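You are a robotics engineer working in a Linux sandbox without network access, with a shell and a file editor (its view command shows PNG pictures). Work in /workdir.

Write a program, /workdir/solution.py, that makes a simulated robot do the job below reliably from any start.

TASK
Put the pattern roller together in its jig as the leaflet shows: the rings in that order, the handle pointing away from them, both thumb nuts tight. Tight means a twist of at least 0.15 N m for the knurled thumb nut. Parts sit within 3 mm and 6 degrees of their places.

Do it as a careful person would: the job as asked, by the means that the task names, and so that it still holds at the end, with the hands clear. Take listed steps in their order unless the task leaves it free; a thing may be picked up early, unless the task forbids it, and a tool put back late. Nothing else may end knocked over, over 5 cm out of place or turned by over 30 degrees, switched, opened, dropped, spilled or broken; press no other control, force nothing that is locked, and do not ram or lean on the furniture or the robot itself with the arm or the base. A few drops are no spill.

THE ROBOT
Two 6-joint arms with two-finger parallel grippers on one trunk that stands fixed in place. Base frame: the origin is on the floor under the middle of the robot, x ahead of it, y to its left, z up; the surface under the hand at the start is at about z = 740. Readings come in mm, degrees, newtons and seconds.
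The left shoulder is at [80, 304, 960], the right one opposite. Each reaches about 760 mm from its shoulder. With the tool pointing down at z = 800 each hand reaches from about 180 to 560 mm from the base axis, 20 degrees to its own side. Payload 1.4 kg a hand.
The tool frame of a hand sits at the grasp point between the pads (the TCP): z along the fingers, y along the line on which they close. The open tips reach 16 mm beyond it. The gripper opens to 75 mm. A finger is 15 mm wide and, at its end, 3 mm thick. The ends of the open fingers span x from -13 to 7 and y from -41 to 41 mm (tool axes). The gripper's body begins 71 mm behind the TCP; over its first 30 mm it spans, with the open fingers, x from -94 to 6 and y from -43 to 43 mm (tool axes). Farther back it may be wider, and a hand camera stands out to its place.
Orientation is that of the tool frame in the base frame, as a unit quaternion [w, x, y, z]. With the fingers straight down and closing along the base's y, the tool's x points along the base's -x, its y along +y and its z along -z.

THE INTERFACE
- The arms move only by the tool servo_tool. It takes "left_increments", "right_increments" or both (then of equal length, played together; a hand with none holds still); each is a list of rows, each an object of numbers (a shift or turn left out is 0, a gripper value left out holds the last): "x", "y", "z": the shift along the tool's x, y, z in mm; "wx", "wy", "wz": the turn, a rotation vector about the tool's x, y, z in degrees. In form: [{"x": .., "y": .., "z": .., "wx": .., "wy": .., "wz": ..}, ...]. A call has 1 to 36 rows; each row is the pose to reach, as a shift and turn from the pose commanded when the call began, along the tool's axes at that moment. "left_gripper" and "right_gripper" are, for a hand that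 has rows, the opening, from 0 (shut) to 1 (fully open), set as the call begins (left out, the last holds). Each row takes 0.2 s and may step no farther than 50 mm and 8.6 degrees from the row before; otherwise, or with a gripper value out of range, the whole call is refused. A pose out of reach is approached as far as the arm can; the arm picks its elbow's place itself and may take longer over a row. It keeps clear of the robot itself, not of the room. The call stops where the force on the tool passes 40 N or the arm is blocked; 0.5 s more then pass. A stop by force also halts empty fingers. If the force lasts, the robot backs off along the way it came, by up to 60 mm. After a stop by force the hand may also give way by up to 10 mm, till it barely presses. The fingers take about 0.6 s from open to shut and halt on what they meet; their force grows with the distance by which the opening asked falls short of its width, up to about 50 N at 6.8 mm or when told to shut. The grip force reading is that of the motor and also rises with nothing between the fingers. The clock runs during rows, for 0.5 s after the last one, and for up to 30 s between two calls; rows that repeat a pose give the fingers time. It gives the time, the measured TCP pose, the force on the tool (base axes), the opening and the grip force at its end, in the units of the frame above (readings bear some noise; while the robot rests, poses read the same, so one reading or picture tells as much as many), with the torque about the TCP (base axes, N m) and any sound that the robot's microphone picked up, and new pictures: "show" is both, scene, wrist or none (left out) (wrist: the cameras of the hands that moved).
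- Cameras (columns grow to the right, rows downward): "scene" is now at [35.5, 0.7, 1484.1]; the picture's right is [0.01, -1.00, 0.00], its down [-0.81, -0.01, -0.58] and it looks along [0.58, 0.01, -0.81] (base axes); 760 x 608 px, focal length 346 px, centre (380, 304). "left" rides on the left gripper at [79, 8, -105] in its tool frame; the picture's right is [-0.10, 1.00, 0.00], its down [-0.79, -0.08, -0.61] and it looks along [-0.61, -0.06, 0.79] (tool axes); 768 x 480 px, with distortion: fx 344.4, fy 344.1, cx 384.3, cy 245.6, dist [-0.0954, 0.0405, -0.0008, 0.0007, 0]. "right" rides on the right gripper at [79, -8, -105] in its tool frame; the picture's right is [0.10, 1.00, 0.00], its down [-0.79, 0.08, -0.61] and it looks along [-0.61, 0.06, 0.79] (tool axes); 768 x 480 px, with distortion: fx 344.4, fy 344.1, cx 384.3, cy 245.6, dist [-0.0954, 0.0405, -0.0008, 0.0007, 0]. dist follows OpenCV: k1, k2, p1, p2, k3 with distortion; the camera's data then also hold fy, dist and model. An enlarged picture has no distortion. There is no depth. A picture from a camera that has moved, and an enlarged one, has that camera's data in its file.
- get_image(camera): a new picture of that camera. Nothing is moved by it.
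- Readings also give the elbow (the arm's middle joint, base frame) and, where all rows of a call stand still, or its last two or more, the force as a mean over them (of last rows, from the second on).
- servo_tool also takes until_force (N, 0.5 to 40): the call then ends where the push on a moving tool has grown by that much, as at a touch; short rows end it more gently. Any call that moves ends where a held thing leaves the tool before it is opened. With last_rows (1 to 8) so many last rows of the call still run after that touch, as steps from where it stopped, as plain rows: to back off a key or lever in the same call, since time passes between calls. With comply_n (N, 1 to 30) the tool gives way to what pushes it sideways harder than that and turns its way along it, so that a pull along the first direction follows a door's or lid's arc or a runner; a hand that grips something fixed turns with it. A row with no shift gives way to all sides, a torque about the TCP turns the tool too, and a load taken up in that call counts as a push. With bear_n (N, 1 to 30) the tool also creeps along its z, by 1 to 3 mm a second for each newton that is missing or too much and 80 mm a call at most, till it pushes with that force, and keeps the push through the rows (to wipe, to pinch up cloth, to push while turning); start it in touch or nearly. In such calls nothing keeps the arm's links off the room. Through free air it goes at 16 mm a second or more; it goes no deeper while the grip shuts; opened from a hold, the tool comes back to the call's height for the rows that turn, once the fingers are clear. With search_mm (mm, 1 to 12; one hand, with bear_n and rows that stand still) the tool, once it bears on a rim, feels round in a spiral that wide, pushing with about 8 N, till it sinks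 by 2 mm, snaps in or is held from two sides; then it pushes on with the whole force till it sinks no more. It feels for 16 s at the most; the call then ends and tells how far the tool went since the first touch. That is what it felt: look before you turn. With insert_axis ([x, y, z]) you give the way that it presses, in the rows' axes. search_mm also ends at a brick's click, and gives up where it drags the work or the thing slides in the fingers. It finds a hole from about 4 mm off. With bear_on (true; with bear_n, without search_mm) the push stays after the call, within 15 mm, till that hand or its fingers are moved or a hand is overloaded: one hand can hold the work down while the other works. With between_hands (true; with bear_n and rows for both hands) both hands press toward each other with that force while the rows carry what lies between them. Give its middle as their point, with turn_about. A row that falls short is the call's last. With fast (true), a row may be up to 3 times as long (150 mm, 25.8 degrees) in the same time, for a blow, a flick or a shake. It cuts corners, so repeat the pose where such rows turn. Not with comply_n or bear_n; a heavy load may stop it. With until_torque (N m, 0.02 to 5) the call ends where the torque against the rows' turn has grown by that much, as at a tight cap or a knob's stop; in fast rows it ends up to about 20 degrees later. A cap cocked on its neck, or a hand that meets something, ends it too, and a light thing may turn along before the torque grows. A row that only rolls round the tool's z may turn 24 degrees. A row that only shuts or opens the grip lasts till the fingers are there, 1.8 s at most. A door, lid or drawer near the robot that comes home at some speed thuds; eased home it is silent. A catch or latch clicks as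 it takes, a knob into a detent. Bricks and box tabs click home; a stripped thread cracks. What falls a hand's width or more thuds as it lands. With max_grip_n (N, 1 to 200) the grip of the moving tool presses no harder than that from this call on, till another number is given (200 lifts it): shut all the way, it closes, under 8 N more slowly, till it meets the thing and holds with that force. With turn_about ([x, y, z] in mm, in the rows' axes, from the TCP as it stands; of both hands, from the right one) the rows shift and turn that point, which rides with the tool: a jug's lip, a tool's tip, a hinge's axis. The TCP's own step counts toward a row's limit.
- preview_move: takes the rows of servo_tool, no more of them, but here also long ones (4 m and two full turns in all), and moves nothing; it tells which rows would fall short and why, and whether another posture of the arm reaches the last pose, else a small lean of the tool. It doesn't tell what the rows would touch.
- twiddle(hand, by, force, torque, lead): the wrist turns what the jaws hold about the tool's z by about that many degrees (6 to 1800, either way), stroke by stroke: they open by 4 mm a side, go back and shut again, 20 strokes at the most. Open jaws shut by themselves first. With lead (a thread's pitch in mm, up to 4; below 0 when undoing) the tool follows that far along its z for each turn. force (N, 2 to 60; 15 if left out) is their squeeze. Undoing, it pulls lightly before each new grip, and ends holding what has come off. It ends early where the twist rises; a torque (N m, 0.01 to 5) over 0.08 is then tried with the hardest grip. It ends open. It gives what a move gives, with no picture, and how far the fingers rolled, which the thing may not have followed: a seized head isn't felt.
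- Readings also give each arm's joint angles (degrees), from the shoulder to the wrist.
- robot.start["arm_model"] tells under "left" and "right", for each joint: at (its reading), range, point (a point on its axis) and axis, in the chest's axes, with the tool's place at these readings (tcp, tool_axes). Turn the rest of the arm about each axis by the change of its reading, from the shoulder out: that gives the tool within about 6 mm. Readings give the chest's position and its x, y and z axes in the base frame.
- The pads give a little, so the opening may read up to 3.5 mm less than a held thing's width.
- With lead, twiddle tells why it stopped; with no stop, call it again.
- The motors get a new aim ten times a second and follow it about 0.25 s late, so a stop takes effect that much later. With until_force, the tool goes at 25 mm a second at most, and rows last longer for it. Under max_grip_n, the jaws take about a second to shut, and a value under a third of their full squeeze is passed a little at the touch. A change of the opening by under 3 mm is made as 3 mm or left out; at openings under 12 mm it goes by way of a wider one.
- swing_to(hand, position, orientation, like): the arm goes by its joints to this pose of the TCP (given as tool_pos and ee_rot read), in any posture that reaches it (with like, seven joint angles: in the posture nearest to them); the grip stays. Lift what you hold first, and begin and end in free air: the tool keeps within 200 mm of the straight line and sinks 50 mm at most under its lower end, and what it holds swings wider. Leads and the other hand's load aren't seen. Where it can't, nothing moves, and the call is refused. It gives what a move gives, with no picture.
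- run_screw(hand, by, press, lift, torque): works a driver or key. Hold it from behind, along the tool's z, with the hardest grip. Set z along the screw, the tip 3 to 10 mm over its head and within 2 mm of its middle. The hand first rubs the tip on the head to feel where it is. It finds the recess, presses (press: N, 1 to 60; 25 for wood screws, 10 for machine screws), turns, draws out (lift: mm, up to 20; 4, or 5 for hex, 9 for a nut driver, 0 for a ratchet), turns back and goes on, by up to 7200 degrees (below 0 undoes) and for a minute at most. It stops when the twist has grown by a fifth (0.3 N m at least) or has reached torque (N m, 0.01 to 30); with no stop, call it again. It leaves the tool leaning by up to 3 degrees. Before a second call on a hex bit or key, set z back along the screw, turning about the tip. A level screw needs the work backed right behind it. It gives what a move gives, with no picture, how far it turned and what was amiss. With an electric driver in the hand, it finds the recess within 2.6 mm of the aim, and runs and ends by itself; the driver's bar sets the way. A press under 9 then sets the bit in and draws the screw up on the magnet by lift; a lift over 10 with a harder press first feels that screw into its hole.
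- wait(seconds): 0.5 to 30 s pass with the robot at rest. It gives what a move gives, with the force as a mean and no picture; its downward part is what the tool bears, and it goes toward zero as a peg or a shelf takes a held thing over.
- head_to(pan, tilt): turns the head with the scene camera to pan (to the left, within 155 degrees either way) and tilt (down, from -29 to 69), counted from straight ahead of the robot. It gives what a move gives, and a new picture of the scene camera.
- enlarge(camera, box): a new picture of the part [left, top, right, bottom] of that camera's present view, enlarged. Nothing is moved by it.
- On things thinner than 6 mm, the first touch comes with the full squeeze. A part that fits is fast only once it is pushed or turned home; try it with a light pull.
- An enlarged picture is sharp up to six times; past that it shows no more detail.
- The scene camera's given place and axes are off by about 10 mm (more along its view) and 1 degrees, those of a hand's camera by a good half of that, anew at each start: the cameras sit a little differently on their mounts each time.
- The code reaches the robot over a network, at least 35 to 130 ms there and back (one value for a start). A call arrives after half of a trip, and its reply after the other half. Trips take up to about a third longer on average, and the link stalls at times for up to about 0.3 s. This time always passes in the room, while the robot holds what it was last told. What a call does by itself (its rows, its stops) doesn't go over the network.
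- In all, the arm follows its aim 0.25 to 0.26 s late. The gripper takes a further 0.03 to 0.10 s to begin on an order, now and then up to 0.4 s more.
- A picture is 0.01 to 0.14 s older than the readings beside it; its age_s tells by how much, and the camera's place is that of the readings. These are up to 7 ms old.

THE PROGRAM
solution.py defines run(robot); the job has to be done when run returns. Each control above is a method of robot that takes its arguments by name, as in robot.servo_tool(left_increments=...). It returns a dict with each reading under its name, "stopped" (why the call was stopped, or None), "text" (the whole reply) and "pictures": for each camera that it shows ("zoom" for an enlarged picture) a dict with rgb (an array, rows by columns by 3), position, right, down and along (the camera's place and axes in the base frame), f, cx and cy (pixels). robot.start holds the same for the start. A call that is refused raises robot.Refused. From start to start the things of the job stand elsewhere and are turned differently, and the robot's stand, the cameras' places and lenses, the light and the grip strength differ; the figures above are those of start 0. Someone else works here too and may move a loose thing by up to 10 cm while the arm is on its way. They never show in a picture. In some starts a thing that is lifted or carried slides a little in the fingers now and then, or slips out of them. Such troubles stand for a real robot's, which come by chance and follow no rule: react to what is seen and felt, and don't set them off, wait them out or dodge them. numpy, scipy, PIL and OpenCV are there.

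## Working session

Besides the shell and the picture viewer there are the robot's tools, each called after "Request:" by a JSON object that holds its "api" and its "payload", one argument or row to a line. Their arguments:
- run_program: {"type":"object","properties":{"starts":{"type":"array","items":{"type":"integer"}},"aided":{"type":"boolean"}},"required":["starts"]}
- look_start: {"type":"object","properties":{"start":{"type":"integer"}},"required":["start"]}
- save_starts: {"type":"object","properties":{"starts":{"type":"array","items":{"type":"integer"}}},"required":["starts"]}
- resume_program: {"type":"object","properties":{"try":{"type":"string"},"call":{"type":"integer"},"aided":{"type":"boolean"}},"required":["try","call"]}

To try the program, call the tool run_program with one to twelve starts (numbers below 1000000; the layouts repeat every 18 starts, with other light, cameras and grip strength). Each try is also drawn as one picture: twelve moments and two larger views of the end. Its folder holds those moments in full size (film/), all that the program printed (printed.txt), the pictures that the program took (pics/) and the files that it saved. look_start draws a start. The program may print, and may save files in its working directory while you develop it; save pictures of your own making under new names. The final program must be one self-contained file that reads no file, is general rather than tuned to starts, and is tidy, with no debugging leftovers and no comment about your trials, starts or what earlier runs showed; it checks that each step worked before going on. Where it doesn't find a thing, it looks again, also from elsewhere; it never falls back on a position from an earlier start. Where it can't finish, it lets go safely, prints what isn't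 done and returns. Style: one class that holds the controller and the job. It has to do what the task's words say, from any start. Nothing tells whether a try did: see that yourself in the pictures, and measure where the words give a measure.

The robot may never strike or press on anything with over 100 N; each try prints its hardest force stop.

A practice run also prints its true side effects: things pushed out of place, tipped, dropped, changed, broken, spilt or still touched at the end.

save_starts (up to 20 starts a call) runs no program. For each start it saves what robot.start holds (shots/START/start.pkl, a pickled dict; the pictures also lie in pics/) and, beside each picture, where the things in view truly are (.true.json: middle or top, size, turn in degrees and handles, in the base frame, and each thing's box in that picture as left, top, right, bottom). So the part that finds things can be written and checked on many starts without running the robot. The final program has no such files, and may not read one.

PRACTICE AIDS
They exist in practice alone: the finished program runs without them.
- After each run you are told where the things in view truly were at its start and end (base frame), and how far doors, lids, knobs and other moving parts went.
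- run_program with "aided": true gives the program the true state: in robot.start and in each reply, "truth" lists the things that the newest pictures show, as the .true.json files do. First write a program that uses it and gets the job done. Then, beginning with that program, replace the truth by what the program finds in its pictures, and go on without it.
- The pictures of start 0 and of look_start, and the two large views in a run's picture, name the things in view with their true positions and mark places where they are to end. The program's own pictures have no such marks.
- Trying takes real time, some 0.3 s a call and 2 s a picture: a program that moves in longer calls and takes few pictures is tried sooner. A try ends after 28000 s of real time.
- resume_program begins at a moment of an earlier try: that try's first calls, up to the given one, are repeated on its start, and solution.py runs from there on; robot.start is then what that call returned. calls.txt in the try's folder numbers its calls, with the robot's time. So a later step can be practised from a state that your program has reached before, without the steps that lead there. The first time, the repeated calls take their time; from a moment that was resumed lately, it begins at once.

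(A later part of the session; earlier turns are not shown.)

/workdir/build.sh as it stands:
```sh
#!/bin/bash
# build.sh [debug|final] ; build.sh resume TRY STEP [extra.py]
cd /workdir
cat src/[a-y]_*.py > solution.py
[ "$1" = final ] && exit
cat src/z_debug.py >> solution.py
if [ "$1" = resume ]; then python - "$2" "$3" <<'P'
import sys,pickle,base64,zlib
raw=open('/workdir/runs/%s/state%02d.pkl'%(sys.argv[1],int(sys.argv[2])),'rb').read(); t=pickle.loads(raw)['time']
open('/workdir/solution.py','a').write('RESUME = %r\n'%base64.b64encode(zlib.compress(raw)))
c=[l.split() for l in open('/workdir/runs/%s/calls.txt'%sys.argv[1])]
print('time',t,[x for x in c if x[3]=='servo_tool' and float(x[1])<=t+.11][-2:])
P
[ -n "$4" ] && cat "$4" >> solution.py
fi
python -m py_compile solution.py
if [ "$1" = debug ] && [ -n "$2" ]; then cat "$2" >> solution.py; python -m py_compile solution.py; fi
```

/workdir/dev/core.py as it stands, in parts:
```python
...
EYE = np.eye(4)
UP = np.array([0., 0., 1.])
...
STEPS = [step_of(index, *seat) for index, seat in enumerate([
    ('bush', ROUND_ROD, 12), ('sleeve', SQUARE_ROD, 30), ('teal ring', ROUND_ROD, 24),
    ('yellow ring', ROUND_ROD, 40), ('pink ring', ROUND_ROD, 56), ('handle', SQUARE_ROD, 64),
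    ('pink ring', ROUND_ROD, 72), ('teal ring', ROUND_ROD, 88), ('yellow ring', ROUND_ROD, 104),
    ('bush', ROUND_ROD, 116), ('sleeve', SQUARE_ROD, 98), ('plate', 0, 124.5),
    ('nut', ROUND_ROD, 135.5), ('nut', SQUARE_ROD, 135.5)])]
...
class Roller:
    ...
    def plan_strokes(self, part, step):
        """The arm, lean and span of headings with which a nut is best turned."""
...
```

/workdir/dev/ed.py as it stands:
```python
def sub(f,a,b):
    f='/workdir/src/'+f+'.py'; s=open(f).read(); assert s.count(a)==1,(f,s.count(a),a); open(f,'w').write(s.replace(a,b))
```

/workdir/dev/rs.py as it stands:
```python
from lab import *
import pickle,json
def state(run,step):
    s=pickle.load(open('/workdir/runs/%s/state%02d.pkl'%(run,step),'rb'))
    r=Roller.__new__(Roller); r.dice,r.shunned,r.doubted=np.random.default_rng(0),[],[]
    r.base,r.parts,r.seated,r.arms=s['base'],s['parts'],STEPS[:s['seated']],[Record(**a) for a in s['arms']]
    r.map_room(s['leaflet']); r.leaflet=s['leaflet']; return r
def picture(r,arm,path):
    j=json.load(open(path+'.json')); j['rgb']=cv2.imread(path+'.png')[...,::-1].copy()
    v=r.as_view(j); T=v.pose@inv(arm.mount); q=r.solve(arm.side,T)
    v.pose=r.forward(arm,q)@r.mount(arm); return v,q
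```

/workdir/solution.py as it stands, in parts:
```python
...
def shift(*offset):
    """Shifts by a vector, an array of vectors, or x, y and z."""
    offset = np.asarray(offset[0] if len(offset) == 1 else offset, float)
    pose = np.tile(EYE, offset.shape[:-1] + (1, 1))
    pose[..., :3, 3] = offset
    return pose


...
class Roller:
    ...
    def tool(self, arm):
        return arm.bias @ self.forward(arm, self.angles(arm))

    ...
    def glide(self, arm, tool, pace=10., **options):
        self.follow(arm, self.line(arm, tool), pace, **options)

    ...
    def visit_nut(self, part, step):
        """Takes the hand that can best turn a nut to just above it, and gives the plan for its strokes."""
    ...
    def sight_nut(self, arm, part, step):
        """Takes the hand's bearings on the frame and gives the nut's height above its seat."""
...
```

```bash
cd /workdir && cp final_v9.py solution.py; mkdir -p keep/047; cp runs/047_start5/out.txt runs/047_start5/*.pkl keep/047/; grep -n "TIP\|find_lean\|AFTER\|=====\|SOUND\|stand_up\|!!" runs/047_start5/out.txt | cut -c1-200 | head -70
```

```text
1:===== step 4 pink ring time 318.0 real 317 
5: 324.0 !! inspect: it is not where it was [10.   8.3]
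7: 324.0 !! approach: it is not where it was [72.9 73.  10.   8.3]
8: 324.0 !! fetch: it is not where it was [72.9 73.  10.   8.3]
9: 324.0 !! install: it is not where it was [72.9 73.  10.   8.3]
11: 330.3 find_lean: None scores [24 22 23 26 27 31 34 39 49 54 58 61 68 65 75 70 65 58 46 38 30 29 20 21 22 20 22 22 17] 
16:===== step 4 pink ring time 330.3 real 344 
47:TIP width 5.0
48:TIP 3 TRUE [ 3.  0. 72.] t2 y-90.0 TRUE [ 2. 25. 57.] t2 y-27.0 [-4.3, 2.7, 0.1] 5.0 #19
49:TIP 6 TRUE [ 7.  0. 72.] t6 y-90.0 TRUE [ 5. 25. 57.] t6 y-27.0 [-7.5, 4.6, -0.1] 5.0 #20
50:TIP 9 TRUE [10.  0. 72.] t9 y-90.0 TRUE [ 8. 25. 57.] t9 y-27.0 [-5.9, 2.4, 0.2] 5.0 #21
53:TIP released TRUE [10.  0. 72.] t8 y-90.0 TRUE [ 8. 25. 57.] t8 y-27.0
62: 409.1 find_lean: 8.0 scores [21 24 26 26 32 28 26 28 29 30 24 31 30 34 32 33 33 39 48 54 63 66 71 68 68 58 49 41 35] 
66: 427.6 stand_up: TRUE [ 56. -51.   7.] t0 y-126.0 done 
68: 432.9 find_lean: None scores [25 29 26 28 31 27 27 32 34 41 45 50 59 61 67 62 57 50 41 34 28 22 19 15 21 18 14 12 15] 
73:AFTER  TRUE [ 0. 25. 56.] t0 y-27.0
74:===== step 5 handle time 432.9 real 529 
98:===== step 6 pink ring time 487.9 real 609 TRUE [ 0.  0. 71.] t0 y-90.0
119:===== step 7 teal ring time 532.1 real 671 TRUE [ 0.  0. 71.] t0 y-90.0
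149:===== step 8 yellow ring time 574.2 real 734 TRUE [ 0.  0. 71.] t0 y-90.0
174:TIP width 4.9
175:TIP -3 TRUE [-4.  0. 71.] t3 y-90.0 TRUE [-3. 25. 56.] t3 y-27.0 [5.5, -3.4, 0.0] 5.0 #80
176:TIP -6 TRUE [-7.  0. 72.] t6 y-90.0 TRUE [-5. 25. 57.] t6 y-27.0 [3.9, -2.0, 0.8] 5.0 #81
177:TIP -9 TRUE [-10.   0.  72.] t9 y-90.0 TRUE [-8. 25. 57.] t9 y-27.0 [3.8, -1.6, -0.1] 5.0 #82
179:TIP released TRUE [-10.   0.  72.] t9 y-90.0 TRUE [-8. 25. 57.] t9 y-27.0
181: 641.1 find_lean: -9.0 scores [27 26 25 38 53 69 64 62 52 35 25 28 26 25 19 22 16 17 17 18 13 13 15 13 11 12 14 10  8] 
185: 660.2 stand_up: TRUE [ 56. -51.   7.] t0 y-126.0 done 
187: 665.4 find_lean: None scores [19 18 17 14 26 26 23 25 27 29 34 39 53 63 67 65 58 35 29 29 30 26 20 17 18 22 21 13 15] 
190:AFTER  TRUE [ 0. 25. 56.] t0 y-27.0
194:TIP width 5.0
195:TIP 3 TRUE [ 4.  0. 72.] t3 y-90.0 TRUE [ 3. 25. 57.] t3 y-27.0 [-5.0, 3.8, -2.0] 5.0 #85
196:TIP 6 TRUE [ 8.  0. 73.] t6 y-90.0 TRUE [ 6. 25. 58.] t6 y-27.0 [-4.2, 3.1, -1.7] 5.0 #86
197:TIP 9 TRUE [11.  0. 72.] t9 y-90.0 TRUE [ 8. 25. 57.] t9 y-27.0 [-5.1, 1.0, 0.5] 5.0 #87
200:TIP released TRUE [11.  0. 72.] t9 y-90.0 TRUE [ 8. 25. 57.] t9 y-27.0
209: 691.6 find_lean: 9.999999999999998 scores [18 20 18 16 22 20 22 24 20 22 22 20 24 27 24 21 27 32 33 39 46 49 61 66 66 57 42 30 30] 
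213: 710.1 stand_up: TRUE [ 56. -51.   7.] t0 y-126.0 done 
215: 715.3 find_lean: None scores [17 16 17 11 18 21 21 26 26 28 35 37 56 62 67 66 53 36 30 26 31 28 17 13 22 22 23 18 19] 
218:AFTER  TRUE [ 0. 26. 56.] t0 y-27.0
219:===== step 9 bush time 715.3 real 993 
247:===== step 10 sleeve time 754.9 real 1045 TRUE [ 0.  0. 71.] t0 y-90.0
276:===== step 11 plate time 805.4 real 1128 TRUE [ 0.  0. 71.] t0 y-90.0
302:TIP width 5.0
303:TIP -3 TRUE [-4.  0. 71.] t3 y-90.0 TRUE [-3. 26. 56.] t3 y-27.0 [2.8, -1.7, 1.4] 5.0 #139
304:TIP -6 TRUE [-7.  0. 72.] t6 y-90.0 TRUE [-5. 26. 57.] t6 y-27.0 [2.4, -2.9, -0.7] 5.0 #140
305:TIP -9 TRUE [-10.   0.  72.] t9 y-90.0 TRUE [-8. 26. 57.] t9 y-27.0 [3.9, -3.7, 0.0] 5.0 #141
307:TIP released TRUE [-10.   0.  72.] t9 y-90.0 TRUE [-8. 26. 57.] t9 y-27.0
309: 876.5 find_lean: -9.0 scores [24 26 25 36 55 67 66 55 42 32 24 20 18 20 20 18 21 22 23 19 19 18 13 13 12 10  9 13 10] 
313: 896.1 stand_up: TRUE [ 56. -51.   7.] t0 y-126.0 done 
315: 901.3 find_lean: None scores [26 26 24 23 24 24 23 25 27 28 32 43 47 58 69 68 45 39 31 26 21 25 24 17 13 20 16 15 14] 
318:AFTER  TRUE [ 0. 26. 56.] t0 y-27.0
319:===== step 12 nut time 901.3 real 1290 
```

```bash
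cd /workdir/dev && python - <<'P'
from ed import sub
sub('k_nuts', "print('The frame leans in its jig and is stood up.')", "print('The frame leans in its jig: standing it upright.')")
sub('k_nuts', '''        plan = self.visit_nut(part, step)
        arm = plan.arm
        height = top = self.sight_nut(arm, part, step)''', '''        plan = self.visit_nut(part, step)
        height = top = self.sight_nut(plan.arm, part, step)''')
sub('k_nuts', "height, unseen = self.sight_nut(arm, part, step), 0.", "height, unseen = self.sight_nut(plan.arm, part, step), 0.")
sub('k_nuts', "self.glide(arm, self.tool(arm) @ shift(0, 0, -25))", "self.glide(plan.arm, self.tool(plan.arm) @ shift(0, 0, -25))")
P
cd .. && ./build.sh final && python -m py_compile solution.py && awk 'length>120' solution.py; python -m pyflakes solution.py 2>&1 | head; cp solution.py final_v10.py; rm -rf src_v10; cp -r src src_v10; diff final_v9.py final_v10.py; md5sum solution.py; rm -rf runs/046_start5/pics runs/046_start5/*.jpg; df -h /workdir | tail -1
```

```text
python3.13: No module named pyflakes
136a137,138
> # The frame stands loose in its jig, and can tip over either long edge of its foot.
> TIPPED = [nudge(np.r_[0, 0, 0, 0, angle, 0], JIG[:3, 3] + (13 * np.sign(angle), 0, 0)) for angle in range(-14, 15)]
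264c266
< TIGHT, NUT_OPENING = .3, 33.
---
> TIGHT, NUT_OPENING = .3, 38.
1254,1255c1256,1257
<     def survey(self, step=None):
<         """Parks the arms and finds the board and the loose parts with the scene camera, also a step's on its rod."""
---
>     def overview(self):
>         """Parks the arms and gives the scene camera's view, placed by where it shows the board."""
1269a1272,1291
>         return view
> 
>     def find_lean(self, view):
>         """How the frame has tipped in its jig, or None if it is so near upright that it rights itself."""
>         things = [(FRAME, JIG), *self.placed(self.seated)]
>         scores = [self.seek(view, [(form, lean @ pose) for form, pose in things], 1)[0] for lean in TIPPED]
>         if max(scores) < .3:
>             raise RuntimeError("the frame doesn't stand in its jig")
>         lean = TIPPED[np.argmax(scores)]
>         return lean if abs(gap(EYE, lean)[4]) > 5.5 else None
> 
>     def survey(self, step=None):
>         """Sees that the frame stands upright and finds the loose parts, also a step's on its rod."""
>         view = self.overview()
>         lean = self.find_lean(view) if self.seated else None
>         if lean is not None:
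>             self.stand_up(lean)
>             view = self.overview()
>             if self.find_lean(view) is not None:
>                 raise RuntimeError('the frame leans in its jig')
1581c1603
<         rise = -4 - carry(tool, FINGERS[1].corners)[:, 2].min()
---
>         rise = -2.5 - carry(tool, FINGERS[1].corners)[:, 2].min()
1598a1621,1642
>     def visit_nut(self, part, step):
>         """Takes the hand that can best turn a nut to just above it, and gives the plan for its strokes."""
>         for _ in range(6):
>             plan = self.plan_strokes(part, step)
>             first, last = self.around(part.pose, plan.lean, plan.headings[[0, -1]])
>             self.grip(plan.arm, NUT_OPENING)
>             if plan.quality and self.go_to(plan.arm, first @ shift(0, 0, -25), last):
>                 return plan
>         raise RuntimeError('no hand can turn it')
> 
>     def stand_up(self, lean):
>         """Takes the leaning frame by the end of its round rod and leads it upright."""
>         print('The frame leans in its jig: standing it upright.')
>         step = STEPS[-2]
>         plan = self.visit_nut(Record(pose=lean @ step.pose), step)
>         arm, tool = plan.arm, self.around(step.pose, plan.lean, plan.headings[0])
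>         self.reach(arm, lean @ tool, 1.5, 5.)
>         self.grip(arm, 0, 15)
>         if self.width(arm) > 1:
>             self.glide(arm, tool, 3., pushing=True)
>         self.release(arm, NUT_OPENING)
> 
1611c1655,1657
<         """Grips a nut, turns it clockwise, lets go and turns back. Gives how far it turned, and if it met the limit."""
---
>         """Grips a nut, turns it clockwise, lets go and turns back above it, where no fingertip can catch the plate.
> 
>         Gives how far it turned, and whether it met the limit."""
1621c1667
<         self.follow(arm, self.joint_path(arm, tools[end::-1]), 40., 13., fast=True)
---
>         self.follow(arm, self.joint_path(arm, shift(LIFT * UP) @ tools[end::-1]), 40., 13., fast=True)
1628,1636c1674,1675
<         for _ in range(6):
<             plan = self.plan_strokes(part, step)
<             arm, (first, last) = plan.arm, self.around(part.pose, plan.lean, plan.headings[[0, -1]])
<             self.grip(arm, NUT_OPENING)
<             if plan.quality and self.go_to(arm, first @ shift(0, 0, -25), last):
<                 break
<         else:
<             raise RuntimeError('no hand can turn it')
<         height = top = self.sight_nut(arm, part, step)
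---
>         plan = self.visit_nut(part, step)
>         height = top = self.sight_nut(plan.arm, part, step)
1645c1684
<                 height, unseen = self.sight_nut(arm, part, step), 0.
---
>                 height, unseen = self.sight_nut(plan.arm, part, step), 0.
1647c1686
<                 self.glide(arm, self.tool(arm) @ shift(0, 0, -25))
---
>                 self.glide(plan.arm, self.tool(plan.arm) @ shift(0, 0, -25))
95bbeee4365019412aa152f17837cd3f  solution.py
/dev/vda        252G  2.5G   79G   3% /
```

```bash
cd /workdir/dev && cat > t62.py <<'P'
from rs import *
import core
seen={}
for d in sorted(glob.glob('/workdir/runs/0[2-4][0-9]_*/state*.pkl')):
    run=d.split('/')[3]; seen[int(run.split('start')[1])%18]=(run,int(d[-6:-4]))
for lay,(run,k) in sorted(seen.items()):
    try: r=state(run,k)
    except Exception as e: print(lay,run,e); continue
    r.parts=[]
    for a in r.arms: a.bias=EYE; a.errors=np.r_[a.errors,0,0,0][:27]
    out=[]
    for n,st,rise in (12,STEPS[12],7),(13,STEPS[13],7),(14,STEPS[12],0):
        r.seated=[Record(name=s.name,pose=s.pose) for s in STEPS[:n]]
        part=r.seated[12] if n==14 else Record(name='nut',pose=shift(rise*UP)@st.pose)
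        for op in 33.,38.:
            core.NUT_OPENING=op
            p=r.plan_strokes(part,st); out.append('%.2f %s l%d %d..%d'%(p.quality,p.arm.name[0],p.lean,*p.headings[[0,-1]]))
    print(lay,r.base[:2,3].round(),' | '.join(out))
P
python t62.py
```

```text
0 [-447. -142.] 2.55 l l20 30..-70 | 2.55 l l20 30..-70 | 2.43 l l20 20..-70 | 2.43 l l20 20..-70 | 2.60 l l20 40..-70 | 2.60 l l20 40..-70
1 [-503.  -26.] 1.99 l l25 10..-60 | 1.99 l l25 10..-60 | 1.84 l l30 10..-70 | 1.84 l l30 10..-70 | 2.08 l l25 20..-70 | 2.08 l l25 20..-70
2 [-443.   14.] 2.42 l l25 20..-90 | 2.42 l l25 20..-90 | 2.13 r l25 80..-10 | 2.13 r l25 80..-10 | 2.47 l l20 10..-80 | 2.47 l l20 10..-80
3 [-385.   93.] 2.76 r l15 90..-20 | 2.76 r l15 90..-20 | 3.06 r l15 90..-30 | 3.06 r l15 90..-30 | 2.87 r l15 90..-20 | 2.87 r l15 90..-20
4 [-484.  -95.] 2.34 l l25 30..-70 | 2.34 l l25 30..-70 | 2.15 l l25 20..-70 | 2.15 l l25 20..-70 | 2.34 l l25 30..-70 | 2.34 l l25 30..-70
5 [-389.  -22.] 3.21 l l15 40..-110 | 3.21 l l15 40..-110 | 2.93 l l15 20..-100 | 2.93 l l15 20..-100 | 3.33 l l15 40..-110 | 3.33 l l15 40..-110
6 [-443. -113.] 2.78 l l15 40..-80 | 2.78 l l15 40..-80 | 2.68 l l20 30..-80 | 2.68 l l20 30..-80 | 2.90 l l15 40..-80 | 2.90 l l15 40..-80
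7 [-489.   14.] 1.87 l l30 10..-70 | 1.87 l l30 10..-70 | 1.95 r l30 80..-20 | 1.95 r l30 80..-20 | 1.89 l l30 10..-70 | 1.89 l l30 10..-70
8 [-452.    2.] 2.38 l l20 20..-80 | 2.38 l l20 20..-80 | 2.23 l l25 10..-80 | 2.23 l l25 10..-80 | 2.48 l l20 20..-80 | 2.48 l l20 20..-80
9 [-528.  -69.] 1.67 l l35 20..-60 | 1.67 l l35 20..-60 | 1.37 l l40 20..-70 | 1.37 l l40 20..-70 | 1.67 l l35 20..-60 | 1.67 l l35 20..-60
10 [-443. -112.] 2.47 l l20 20..-70 | 2.47 l l20 20..-70 | 2.34 l l25 20..-80 | 2.34 l l25 20..-80 | 2.54 l l20 30..-80 | 2.54 l l20 30..-80
11 [-505.  -19.] 2.04 l l25 10..-70 | 2.04 l l25 10..-70 | 1.78 l l30 0..-70 | 1.78 l l30 0..-70 | 2.12 l l25 10..-70 | 2.12 l l25 10..-70
12 [-470.  -25.] 1.99 l l30 20..-70 | 1.99 l l30 20..-70 | 1.75 r l35 80..-10 | 1.75 r l35 80..-10 | 1.99 l l25 10..-60 | 1.99 l l25 10..-60
13 [-411.  -74.] 2.63 l l20 30..-80 | 2.63 l l20 30..-80 | 2.43 l l20 20..-80 | 2.43 l l20 20..-80 | 2.70 l l20 30..-80 | 2.70 l l20 30..-80
14 [-360.  -98.] 3.07 l l15 40..-90 | 3.07 l l15 40..-90 | 2.87 l l15 20..-90 | 2.87 l l15 20..-90 | 3.19 l l15 40..-90 | 3.19 l l15 40..-90
15 [-476.  -96.] 1.98 l l30 30..-70 | 1.98 l l30 30..-70 | 1.86 l l30 20..-70 | 1.86 l l30 20..-70 | 2.06 l l30 30..-70 | 2.06 l l30 30..-70
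16 [-388.   70.] 2.58 r l20 90..-20 | 2.58 r l20 90..-20 | 2.81 r l15 90..-30 | 2.81 r l15 90..-30 | 2.68 r l20 90..-20 | 2.68 r l20 90..-20
17 [-436.  -25.] 2.59 l l20 20..-80 | 2.59 l l20 20..-80 | 2.38 l l25 20..-90 | 2.38 l l25 20..-90 | 2.69 l l20 30..-90 | 2.69 l l20 30..-90
```

Request:
{"api": "run_program", "payload": {
  "starts": [87,81,72,88]
}}

```text
start 87: the program ran to its end; ended at 1329 s after 1057 calls; force stops 0; side effects: none; picture: runs/048_start87/film.png
truly, at the start (base frame, mm): white bush middle [611.0, 175.0, 756.0], turned 103.0 degrees; yellow pattern ring middle [496.0, 216.0, 760.0], turned 180.0 degrees; pink pattern ring middle [579.0, 278.0, 760.0], turned 47.0 degrees; pink pattern ring middle [399.0, 206.0, 760.0], turned -116.0 degrees; teal pattern ring middle [597.0, 424.0, 760.0], turned -53.0 degrees; yellow pattern ring middle [329.0, 254.0, 757.0], turned 89.0 degrees; white bush middle [445.0, -45.0, 756.0], turned -167.0 degrees; black sleeve middle [475.0, -232.0, 774.0], turned -5.0 degrees; black sleeve middle [341.0, -100.0, 774.0], turned 105.0 degrees; wooden handle middle [510.0, -131.0, 764.0], turned -93.0 degrees; side plate middle [450.0, -130.0, 761.0], turned -87.0 degrees; knurled thumb nut middle [572.0, 28.0, 759.0], turned -116.0 degrees; knurled thumb nut middle [514.0, -10.0, 759.0], turned 71.0 degrees; roller project board middle [485.0, 70.0, 753.0], turned -90.0 degrees; roller frame middle [520.0, 90.0, 823.0], turned -90.0 degrees; teal t-shirt middle [679.0, -446.0, 772.0], its own corners (two of the hem, then the upper outer ends) [[591.0, -454.0, 742.0], [664.0, -441.0, 741.0], [724.0, -544.0, 741.0], [620.0, -370.0, 741.0]], the middle of its top edge [766.0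, -469.0, 742.0], 21% lying open
truly, at the end (base frame, mm): white bush middle [520.0, 115.0, 868.0], turned 96.0 degrees; teal pattern ring middle [520.0, 115.0, 776.0], turned 75.0 degrees; yellow pattern ring middle [520.0, 115.0, 792.0], turned 110.0 degrees; pink pattern ring middle [520.0, 115.0, 808.0], turned 48.0 degrees; pink pattern ring middle [520.0, 115.0, 824.0], turned -83.0 degrees; teal pattern ring middle [520.0, 115.0, 840.0], turned -143.0 degrees; yellow pattern ring middle [520.0, 115.0, 856.0], turned 28.0 degrees; white bush middle [520.0, 114.0, 764.0], turned 127.0 degrees; black sleeve middle [520.0, 65.0, 850.0], turned 7.0 degrees; black sleeve middle [520.0, 65.0, 782.0], turned -134.0 degrees; wooden handle middle [520.0, 14.0, 816.0], turned -90.0 degrees; side plate middle [520.0, 89.0, 877.0], turned -90.0 degrees; knurled thumb nut middle [520.0, 65.0, 888.0], turned -129.0 degrees; knurled thumb nut middle [520.0, 115.0, 888.0], turned 13.0 degrees
Making room: it is not where it was
The roller is put together and both nuts are tight.

start 81: the program ran to its end; ended at 1283 s after 1127 calls; force stops 0; side effects: none; picture: runs/048_start81/film.png
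truly, at the start (base frame, mm): white bush middle [559.0, 215.0, 756.0], turned 131.0 degrees; teal pattern ring middle [507.0, 436.0, 760.0], turned -73.0 degrees; yellow pattern ring middle [511.0, 149.0, 760.0], turned -90.0 degrees; pink pattern ring middle [577.0, 277.0, 760.0], turned 85.0 degrees; pink pattern ring middle [619.0, 207.0, 760.0], turned -128.0 degrees; teal pattern ring middle [420.0, 431.0, 760.0], turned 139.0 degrees; yellow pattern ring middle [439.0, 283.0, 760.0], turned 53.0 degrees; white bush middle [622.0, 77.0, 756.0], turned 31.0 degrees; black sleeve middle [438.0, -138.0, 774.0], turned -144.0 degrees; black sleeve middle [429.0, -90.0, 774.0], turned -49.0 degrees; wooden handle middle [358.0, -119.0, 752.0], turned -92.0 degrees; side plate middle [500.0, -130.0, 761.0], turned -87.0 degrees; knurled thumb nut middle [562.0, -67.0, 759.0], turned 77.0 degrees; knurled thumb nut middle [663.0, -61.0, 759.0], turned -117.0 degrees; roller frame middle [570.0, 90.0, 823.0], turned -90.0 degrees; roller project board middle [535.0, 70.0, 753.0], turned -90.0 degrees
truly, at the end (base frame, mm): white bush middle [570.0, 115.0, 764.0], turned 120.0 degrees; teal pattern ring middle [570.0, 115.0, 840.0], turned -104.0 degrees; yellow pattern ring middle [570.0, 115.0, 856.0], turned -89.0 degrees; pink pattern ring middle [570.0, 115.0, 808.0], turned 36.0 degrees; pink pattern ring middle [570.0, 115.0, 824.0], turned -177.0 degrees; teal pattern ring middle [570.0, 115.0, 776.0], turned 79.0 degrees; yellow pattern ring middle [570.0, 115.0, 792.0], turned 2.0 degrees; white bush middle [570.0, 115.0, 868.0], turned 34.0 degrees; black sleeve middle [570.0, 65.0, 851.0], turned 162.0 degrees; black sleeve middle [570.0, 65.0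, 782.0], turned -72.0 degrees; wooden handle middle [571.0, 14.0, 816.0], turned -89.0 degrees; side plate middle [570.0, 89.0, 877.0], turned -90.0 degrees; knurled thumb nut middle [427.0, -110.0, 762.0], turned -75.0 degrees; knurled thumb nut middle [570.0, 115.0, 888.0], turned -146.0 degrees
Making room: it is not where it was
Step 13, nut: the right hand can't get to its place
Step 13, nut: the right hand can't get to its place
Step 13, nut: the right hand can't get to its place
Step 13, nut: the right hand can't get to its place
Step 13, nut: it is not where it was
Step 14, nut: no hand can take it to its seat
Step 14, nut: no hand can take it to its seat
Step 14, nut: no hand can take it to its seat
Step 14, nut: no hand can take it to its seat
Step 14, nut: no hand can take it to its seat
Step 14, nut: no hand can take it to its seat
Step 14, nut: no hand can take it to its seat
Step 14, nut: no hand can take it to its seat
Step 14, nut: no hand can take it to its seat
Step 14, nut: no hand can take it to its seat
Not done: nut.

start 72: the program ran to its end; ended at 1274 s after 1072 calls; force stops 0; side effects: none; picture: runs/048_start72/film.png
truly, at the start (base frame, mm): white bush middle [335.0, 240.0, 756.0], turned -90.0 degrees; teal pattern ring middle [554.0, 357.0, 760.0], turned 101.0 degrees; yellow pattern ring middle [467.0, 230.0, 760.0], turned -115.0 degrees; pink pattern ring middle [328.0, 321.0, 760.0], turned -123.0 degrees; pink pattern ring middle [390.0, 245.0, 760.0], turned 171.0 degrees; teal pattern ring middle [534.0, 458.0, 760.0], turned 172.0 degrees; yellow pattern ring middle [395.0, 340.0, 760.0], turned -90.0 degrees; white bush middle [556.0, 156.0, 756.0], turned -52.0 degrees; black sleeve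 middle [394.0, -157.0, 774.0], turned -148.0 degrees; black sleeve middle [503.0, -193.0, 774.0], turned 90.0 degrees; wooden handle middle [306.0, -98.0, 764.0], turned 158.0 degrees; side plate middle [400.0, -80.0, 761.0], turned -87.0 degrees; knurled thumb nut middle [313.0, 169.0, 759.0], turned -179.0 degrees; knurled thumb nut middle [379.0, 50.0, 759.0], turned -16.0 degrees; roller frame middle [470.0, 140.0, 823.0], turned -90.0 degrees; roller project board middle [435.0, 120.0, 753.0], turned -90.0 degrees
truly, at the end (base frame, mm): white bush middle [469.0, 165.0, 764.0], turned -130.0 degrees; teal pattern ring middle [469.0, 165.0, 840.0], turned 43.0 degrees; yellow pattern ring middle [469.0, 165.0, 856.0], turned -102.0 degrees; pink pattern ring middle [469.0, 165.0, 824.0], turned -105.0 degrees; pink pattern ring middle [469.0, 165.0, 808.0], turned -168.0 degrees; teal pattern ring middle [469.0, 164.0, 776.0], turned 91.0 degrees; yellow pattern ring middle [469.0, 165.0, 792.0], turned -169.0 degrees; white bush middle [469.0, 165.0, 868.0], turned -25.0 degrees; black sleeve middle [470.0, 115.0, 782.0], turned -68.0 degrees; black sleeve middle [470.0, 115.0, 850.0], turned 111.0 degrees; wooden handle middle [471.0, 64.0, 816.0], turned -89.0 degrees; side plate middle [470.0, 140.0, 877.0], turned -89.0 degrees; knurled thumb nut middle [470.0, 115.0, 888.0], turned 81.0 degrees; knurled thumb nut middle [470.0, 165.0, 888.0], turned -93.0 degrees; roller frame middle [470.0, 140.0, 823.0], turned -89.0 degrees
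Step 5, pink ring: it is not where it was
The roller is put together and both nuts are tight.

start 88: the program ran to its end; ended at 1180 s after 962 calls; force stops 0; side effects: none; picture: runs/048_start88/film.png
truly, at the start (base frame, mm): white bush middle [250.0, 50.0, 756.0], turned 33.0 degrees; teal pattern ring middle [296.0, 155.0, 760.0], turned 176.0 degrees; yellow pattern ring middle [479.0, -3.0, 760.0], turned -178.0 degrees; pink pattern ring middle [359.0, 112.0, 760.0], turned 60.0 degrees; pink pattern ring middle [390.0, 20.0, 760.0], turned -176.0 degrees; teal pattern ring middle [514.0, 218.0, 760.0], turned -159.0 degrees; yellow pattern ring middle [228.0, 128.0, 757.0], turned -47.0 degrees; white bush middle [526.0, -219.0, 756.0], turned -33.0 degrees; black sleeve middle [451.0, -248.0, 774.0], turned -169.0 degrees; black sleeve middle [457.0, -405.0, 774.0], turned 33.0 degrees; wooden handle middle [428.0, -355.0, 764.0], turned 171.0 degrees; side plate middle [350.0, -280.0, 761.0], turned -87.0 degrees; knurled thumb nut middle [334.0, -150.0, 759.0], turned 37.0 degrees; knurled thumb nut middle [454.0, -197.0, 759.0], turned 84.0 degrees; roller frame middle [420.0, -60.0, 823.0], turned -90.0 degrees; roller project board middle [385.0, -80.0, 753.0], turned -90.0 degrees
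truly, at the end (base frame, mm): white bush middle [419.0, -35.0, 764.0], turned 54.0 degrees; teal pattern ring middle [420.0, -35.0, 840.0], turned 86.0 degrees; yellow pattern ring middle [420.0, -34.0, 792.0], turned -177.0 degrees; pink pattern ring middle [420.0, -35.0, 808.0], turned 69.0 degrees; pink pattern ring middle [420.0, -35.0, 824.0], turned 153.0 degrees; teal pattern ring middle [419.0, -35.0, 776.0], turned 110.0 degrees; yellow pattern ring middle [420.0, -35.0, 856.0], turned 136.0 degrees; white bush middle [420.0, -35.0, 868.0], turned -54.0 degrees; black sleeve middle [420.0, -85.0, 782.0], turned 180.0 degrees; black sleeve middle [420.0, -84.0, 850.0], turned 11.0 degrees; wooden handle middle [421.0, -136.0, 816.0], turned -89.0 degrees; side plate middle [420.0, -59.0, 877.0], turned -89.0 degrees; knurled thumb nut middle [420.0, -35.0, 888.0], turned 39.0 degrees; knurled thumb nut middle [420.0, -85.0, 888.0], turned 57.0 degrees; spotted cloth middle [582.0, 421.0, 755.0], its own corners [[718.0, 491.0, 741.0], [503.0, 501.0, 741.0], [455.0, 343.0, 741.0], [698.0, 354.0, 742.0]], 38% lying open; teal t-shirt middle [579.0, -596.0, 772.0], its own corners (two of the hem, then the upper outer ends) [[492.0, -603.0, 742.0], [564.0, -591.0, 741.0], [624.0, -694.0, 741.0], [520.0, -520.0, 741.0]], the middle of its top edge [666.0, -619.0, 742.0], 21% lying open
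Step 3, teal ring: it is not where it was
The roller is put together and both nuts are tight.
```

```bash
cd /workdir && cp -r runs/048_start81 keep/ && ls runs/048_start81/pics | grep png | sort -n | grep scene | tr '\n' ' '; grep -n head_to runs/048_start81/calls.txt | tr '\n' ' '; sed -n '/def grasps/,$p' src/g_plan.py
```

```text
000_scene.png 005_scene.png 099_scene.png 793_scene.png 1122_scene.png 1129_scene.png 1136_scene.png 1143_scene.png 1150_scene.png 1157_scene.png 1164_scene.png 1171_scene.png 1178_scene.png 5:5 5.7 s head_to 82:82 124.1 s head_to 744:744 782.0 s head_to 1065:1065 1245.3 s head_to 1072:1072 1249.9 s head_to 1079:1079 1254.4 s head_to 1086:1086 1259.2 s head_to 1093:1093 1264.0 s head_to 1100:1100 1268.6 s head_to 1107:1107 1273.2 s head_to 1114:1114 1277.8 s head_to 1121:1121 1282.2 s head_to     def grasps(name, pose):
        """Poses of the tool in the frame of a part that lies so, with the fingertips just clear of its support.

        A part that leans on an edge also gets shallower ones."""
        known = KINDS[name]
        up = pose[2, :3]
        upright = known.round and abs(up[2]) > .7
        up = UP * np.sign(up[2]) if upright else up
        grasps = (known.holds[:, None] @ turn(1, np.arange(0, 360, 5)) @ shift(-PAD)).reshape(-1, 4, 4)
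        grasps = grasps[(grasps[:, :3, 2] @ up < -.55) & (abs(grasps[:, :3, 1] @ up) < .3)]
        heights = known.form.corners @ up
        tips = np.array([(x, side * (known.width / 2 + 8), 16) for x in (-7, 6.5) for side in (1, -1)])
        clear = np.array([[2.4 if name == 'plate' else 1.4], [.45 * np.ptp(heights)]])
        clear = clear[:1] if abs(pose[2, :3]).max() > .99 else clear
        lift = np.maximum(heights.min() + clear, heights.max() - 26) - (carry(grasps, tips) @ up).min(1)
        lift = np.maximum(lift, 0)
        return (shift(lift[..., None] * up) @ grasps)[upright | (lift < 7) | (name == 'plate')]

    def rate_picks(self, arm, tools, opening, maps):
        """The quality of coming up to each of the tool's poses, with the fingertips in the camera's sight."""
        stages = [tools @ shift(0, 0, -back) for back in (0, 14, 30, STANDOFF)]
        stages += [shift(0, 0, LIFT) @ tools] if opening else []
        quality = self.rate(arm, stages, self.cloud(opening), maps)
        sight = np.vstack([np.linspace(arm.mount[:3, 3] - back * UP, PAD, 40)[:-4] for back in (16, STANDOFF)])
        quality[quality > 0] *= np.interp(self.margin(carry(tools[quality > 0], sight), maps), (0, 2, 7), (.15, .6, 1))
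        return quality

    def rate_seats(self, arm, step, grasps, maps):
        """The quality of seating a part held by each of the grasps, for each of its twin poses."""
        known = KINDS[step.name]
        tools = (step.pose @ known.twins)[None] @ grasps[:, None]
        hover = TIP + 8 + known.half - step.pose[2, 3]
        stages = [shift(0, 0, rise) @ tools for rise in np.linspace(step.drop, hover, 3)]
        stages += [stages[0] @ shift(0, 0, -back) for back in (25, STANDOFF)]
        cants = np.degrees(norm(known.twins[:, :2, 2], axis=1))
        quality = self.rate(arm, stages, self.cloud(known.width + 8), maps) * (1 - (cants / 6) ** 2)
        lean = np.degrees(np.arccos(-tools[..., 2, 2].clip(-1, 1))) * np.sign(tools[..., 2, 0] * -1)
        return quality * (1 - .003 * abs(lean - 22)) * (1 - .002 * norm(carry(grasps, PAD[None])[..., :2], axis=-1))

    def pick_options(self, name, pose, maps):
        """The grasps for a loose part and, for each arm, their qualities and the openings they need."""
        grasps, options = self.grasps(name, pose), []
        for arm in self.arms:
            openings = KINDS[name].width + np.array([15, 8])
            quality = np.array([share * self.rate_picks(arm, pose @ grasps, opening, maps)
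                                for share, opening in zip((1, .7), openings)])
            options.append((arm, quality.max(0), openings[quality.argmax(0)]))
        return grasps, options

    def ease_of_picking(self, name, pose, maps):
        return max(quality.max(initial=0) for _, quality, _ in self.pick_options(name, pose, maps)[1])

    def plan_direct(self, part, step):
        """The best way to take a loose part straight to its seat."""
        maps, plans = self.relief(part), [Record(quality=0.)]
        grasps, options = self.pick_options(part.name, part.pose, maps)
        for arm, quality, openings in options:
            live = np.flatnonzero(quality)
            if len(live):
                both = quality[live] * self.rate_seats(arm, step, grasps[live], maps).max(1)
                k = live[both.argmax()]
                plans.append(Record(quality=both.max(), arm=arm, part=part, grasp=grasps[k], opening=openings[k]))
        return finest(plans)

    def free_spots(self, name, attitude, count, maps):
        """Poses on the board, in this attitude and turned at random, that have room around them."""
        form = KINDS[name].form
        height = -carry(attitude, form.corners)[:, 2].min()
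        places = self.dice.uniform((-130, -360, height), (130, 360, height), (8 * count, 3))
        spots = shift(places) @ turn(2, self.dice.uniform(0, 360, len(places))) @ attitude
        skin = carry(spots, form.skin)
        inside = (abs(skin[..., :2]) < (135, 365)).all((1, 2))
        room = self.margin(np.hstack([skin * (1, 1, 0) + z * UP for z in (3, HEADROOM + 3)]), maps)
        return spots[inside & (room >= 12)][:count]

    def plan_relay(self, part, step):
        """The best way to lay a loose part down elsewhere, so that it can be taken to its seat from there."""
        known = KINDS[part.name]
        now, later = self.relief(part), self.relief(part, STEPS[:step.index])
        grasps, options = self.pick_options(part.name, part.pose, now)
        best = Record(quality=0.)
        for attitude in known.sides:
            next_grasps = self.grasps(part.name, attitude)
            onward = [self.rate_seats(arm, step, next_grasps, later).max(1) for arm in self.arms]
            downward = (attitude @ grasps)[:, 2, 2] < -.55
            if not np.any(onward) or not any(quality[downward].any() for _, quality, _ in options):
                continue
            for spot in self.free_spots(part.name, attitude, 120, later):
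                plan = Record(quality=0.)
                for arm, quality, openings in options:
                    live = self.dice.permutation(np.flatnonzero(quality > best.quality))[:60]
                    both = quality[live] * self.rate_picks(arm, spot @ grasps[live], known.width + 10, later)
                    if both.max(initial=0) > plan.quality:
                        k = live[both.argmax()]
                        plan = Record(quality=both.max(), arm=arm, part=part, grasp=grasps[k], opening=openings[k],
                                      spot=spot, carry_out=self.relay)
                second = 0.
                for arm, quality in zip(self.arms, onward) if plan.quality > best.quality else ():
                    live = self.dice.permutation(np.flatnonzero(quality > best.quality))[:120]
                    both = quality[live] * self.rate_picks(arm, spot @ next_grasps[live], known.width + 15, later)
                    second = max(second, both.max(initial=0))
                plan.quality = min(plan.quality, second)
                best = finest([best, plan])
                if best.quality > .6:
                    return best
        return best

    def plan_drag(self, part):
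        """The best way to drag a loose part, with a corner of the shut fingertips in its hole, to a freer place."""
        form, maps, best = KINDS[part.name].form, self.relief(part), Record(quality=0.)
        plumb = (part.pose @ (25 * (part.name == 'plate'), 0, 0, 1))[:3] + np.arange(30, 0, -.2)[:, None] * UP
        hole = plumb[(depth(form, carry(inv(part.pose), plumb)) < 0).argmax()]
        tilts = (turn(0, [-45, -35, -25, 25, 35, 45])[:, None] @ turn(1, [130, 140, 150, 210, 220])).reshape(-1, 4, 4)
        tools = (turn(2, np.arange(0, 360, 10))[:, None] @ tilts).reshape(-1, 4, 4)
        tips = carry(tools, np.vstack([finger.solids[0] for finger in FINGERS.values()]))
        corner = tips[np.arange(len(tips)), tips[..., 2].argmin(1)]
        tools, edges = shift(hole + HOVER * UP - corner) @ tools, tips - corner[:, None]
        starts = [self.rate_picks(arm, tools, 0, maps) for arm in self.arms]
        for way in lathe((0, 35), (0, 60), (0, 90), sides=14):
            spot, track = shift(way) @ part.pose, shift(np.linspace(way / 6, way, 6))
            if (abs(spot[:2, 3]) > np.maximum(abs(part.pose[:2, 3]) + 1, (135, 365))).any():
                continue
            if not self.margin(carry(track @ part.pose, form.skin) + 4 * UP, maps).all():
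                continue
            flare = (edges @ unit(way) / (edges[..., 2] + .01)).max(1)
            worth = self.ease_of_picking(part.name, spot, maps) * np.interp(flare, (.7, 2.5), (1, .1))
            for arm, start in zip(self.arms, starts):
                live = np.argsort(-worth * start)[:30]
                onward = self.rate_picks(arm, track[1::2, None] @ tools[live], 0, maps).min(0)
                quality = worth[live] * np.minimum(start[live], onward)
                best = finest([best, Record(quality=quality.max(), arm=arm, part=part, opening=0, spot=spot,
                                            grasp=inv(part.pose) @ tools[live[quality.argmax()]], carry_out=self.drag)])
        return best

    def plan_detour(self, part, step):
        """The best way to get a loose part to a better place. A nut would tip over if it were dragged."""
        plan = self.plan_relay(part, step)
        shut_in = plan.quality <= .1 and self.ease_of_picking(part.name, part.pose, self.relief(part)) < .7
        return finest([plan, self.plan_drag(part)]) if shut_in and part.name != 'nut' else plan
```

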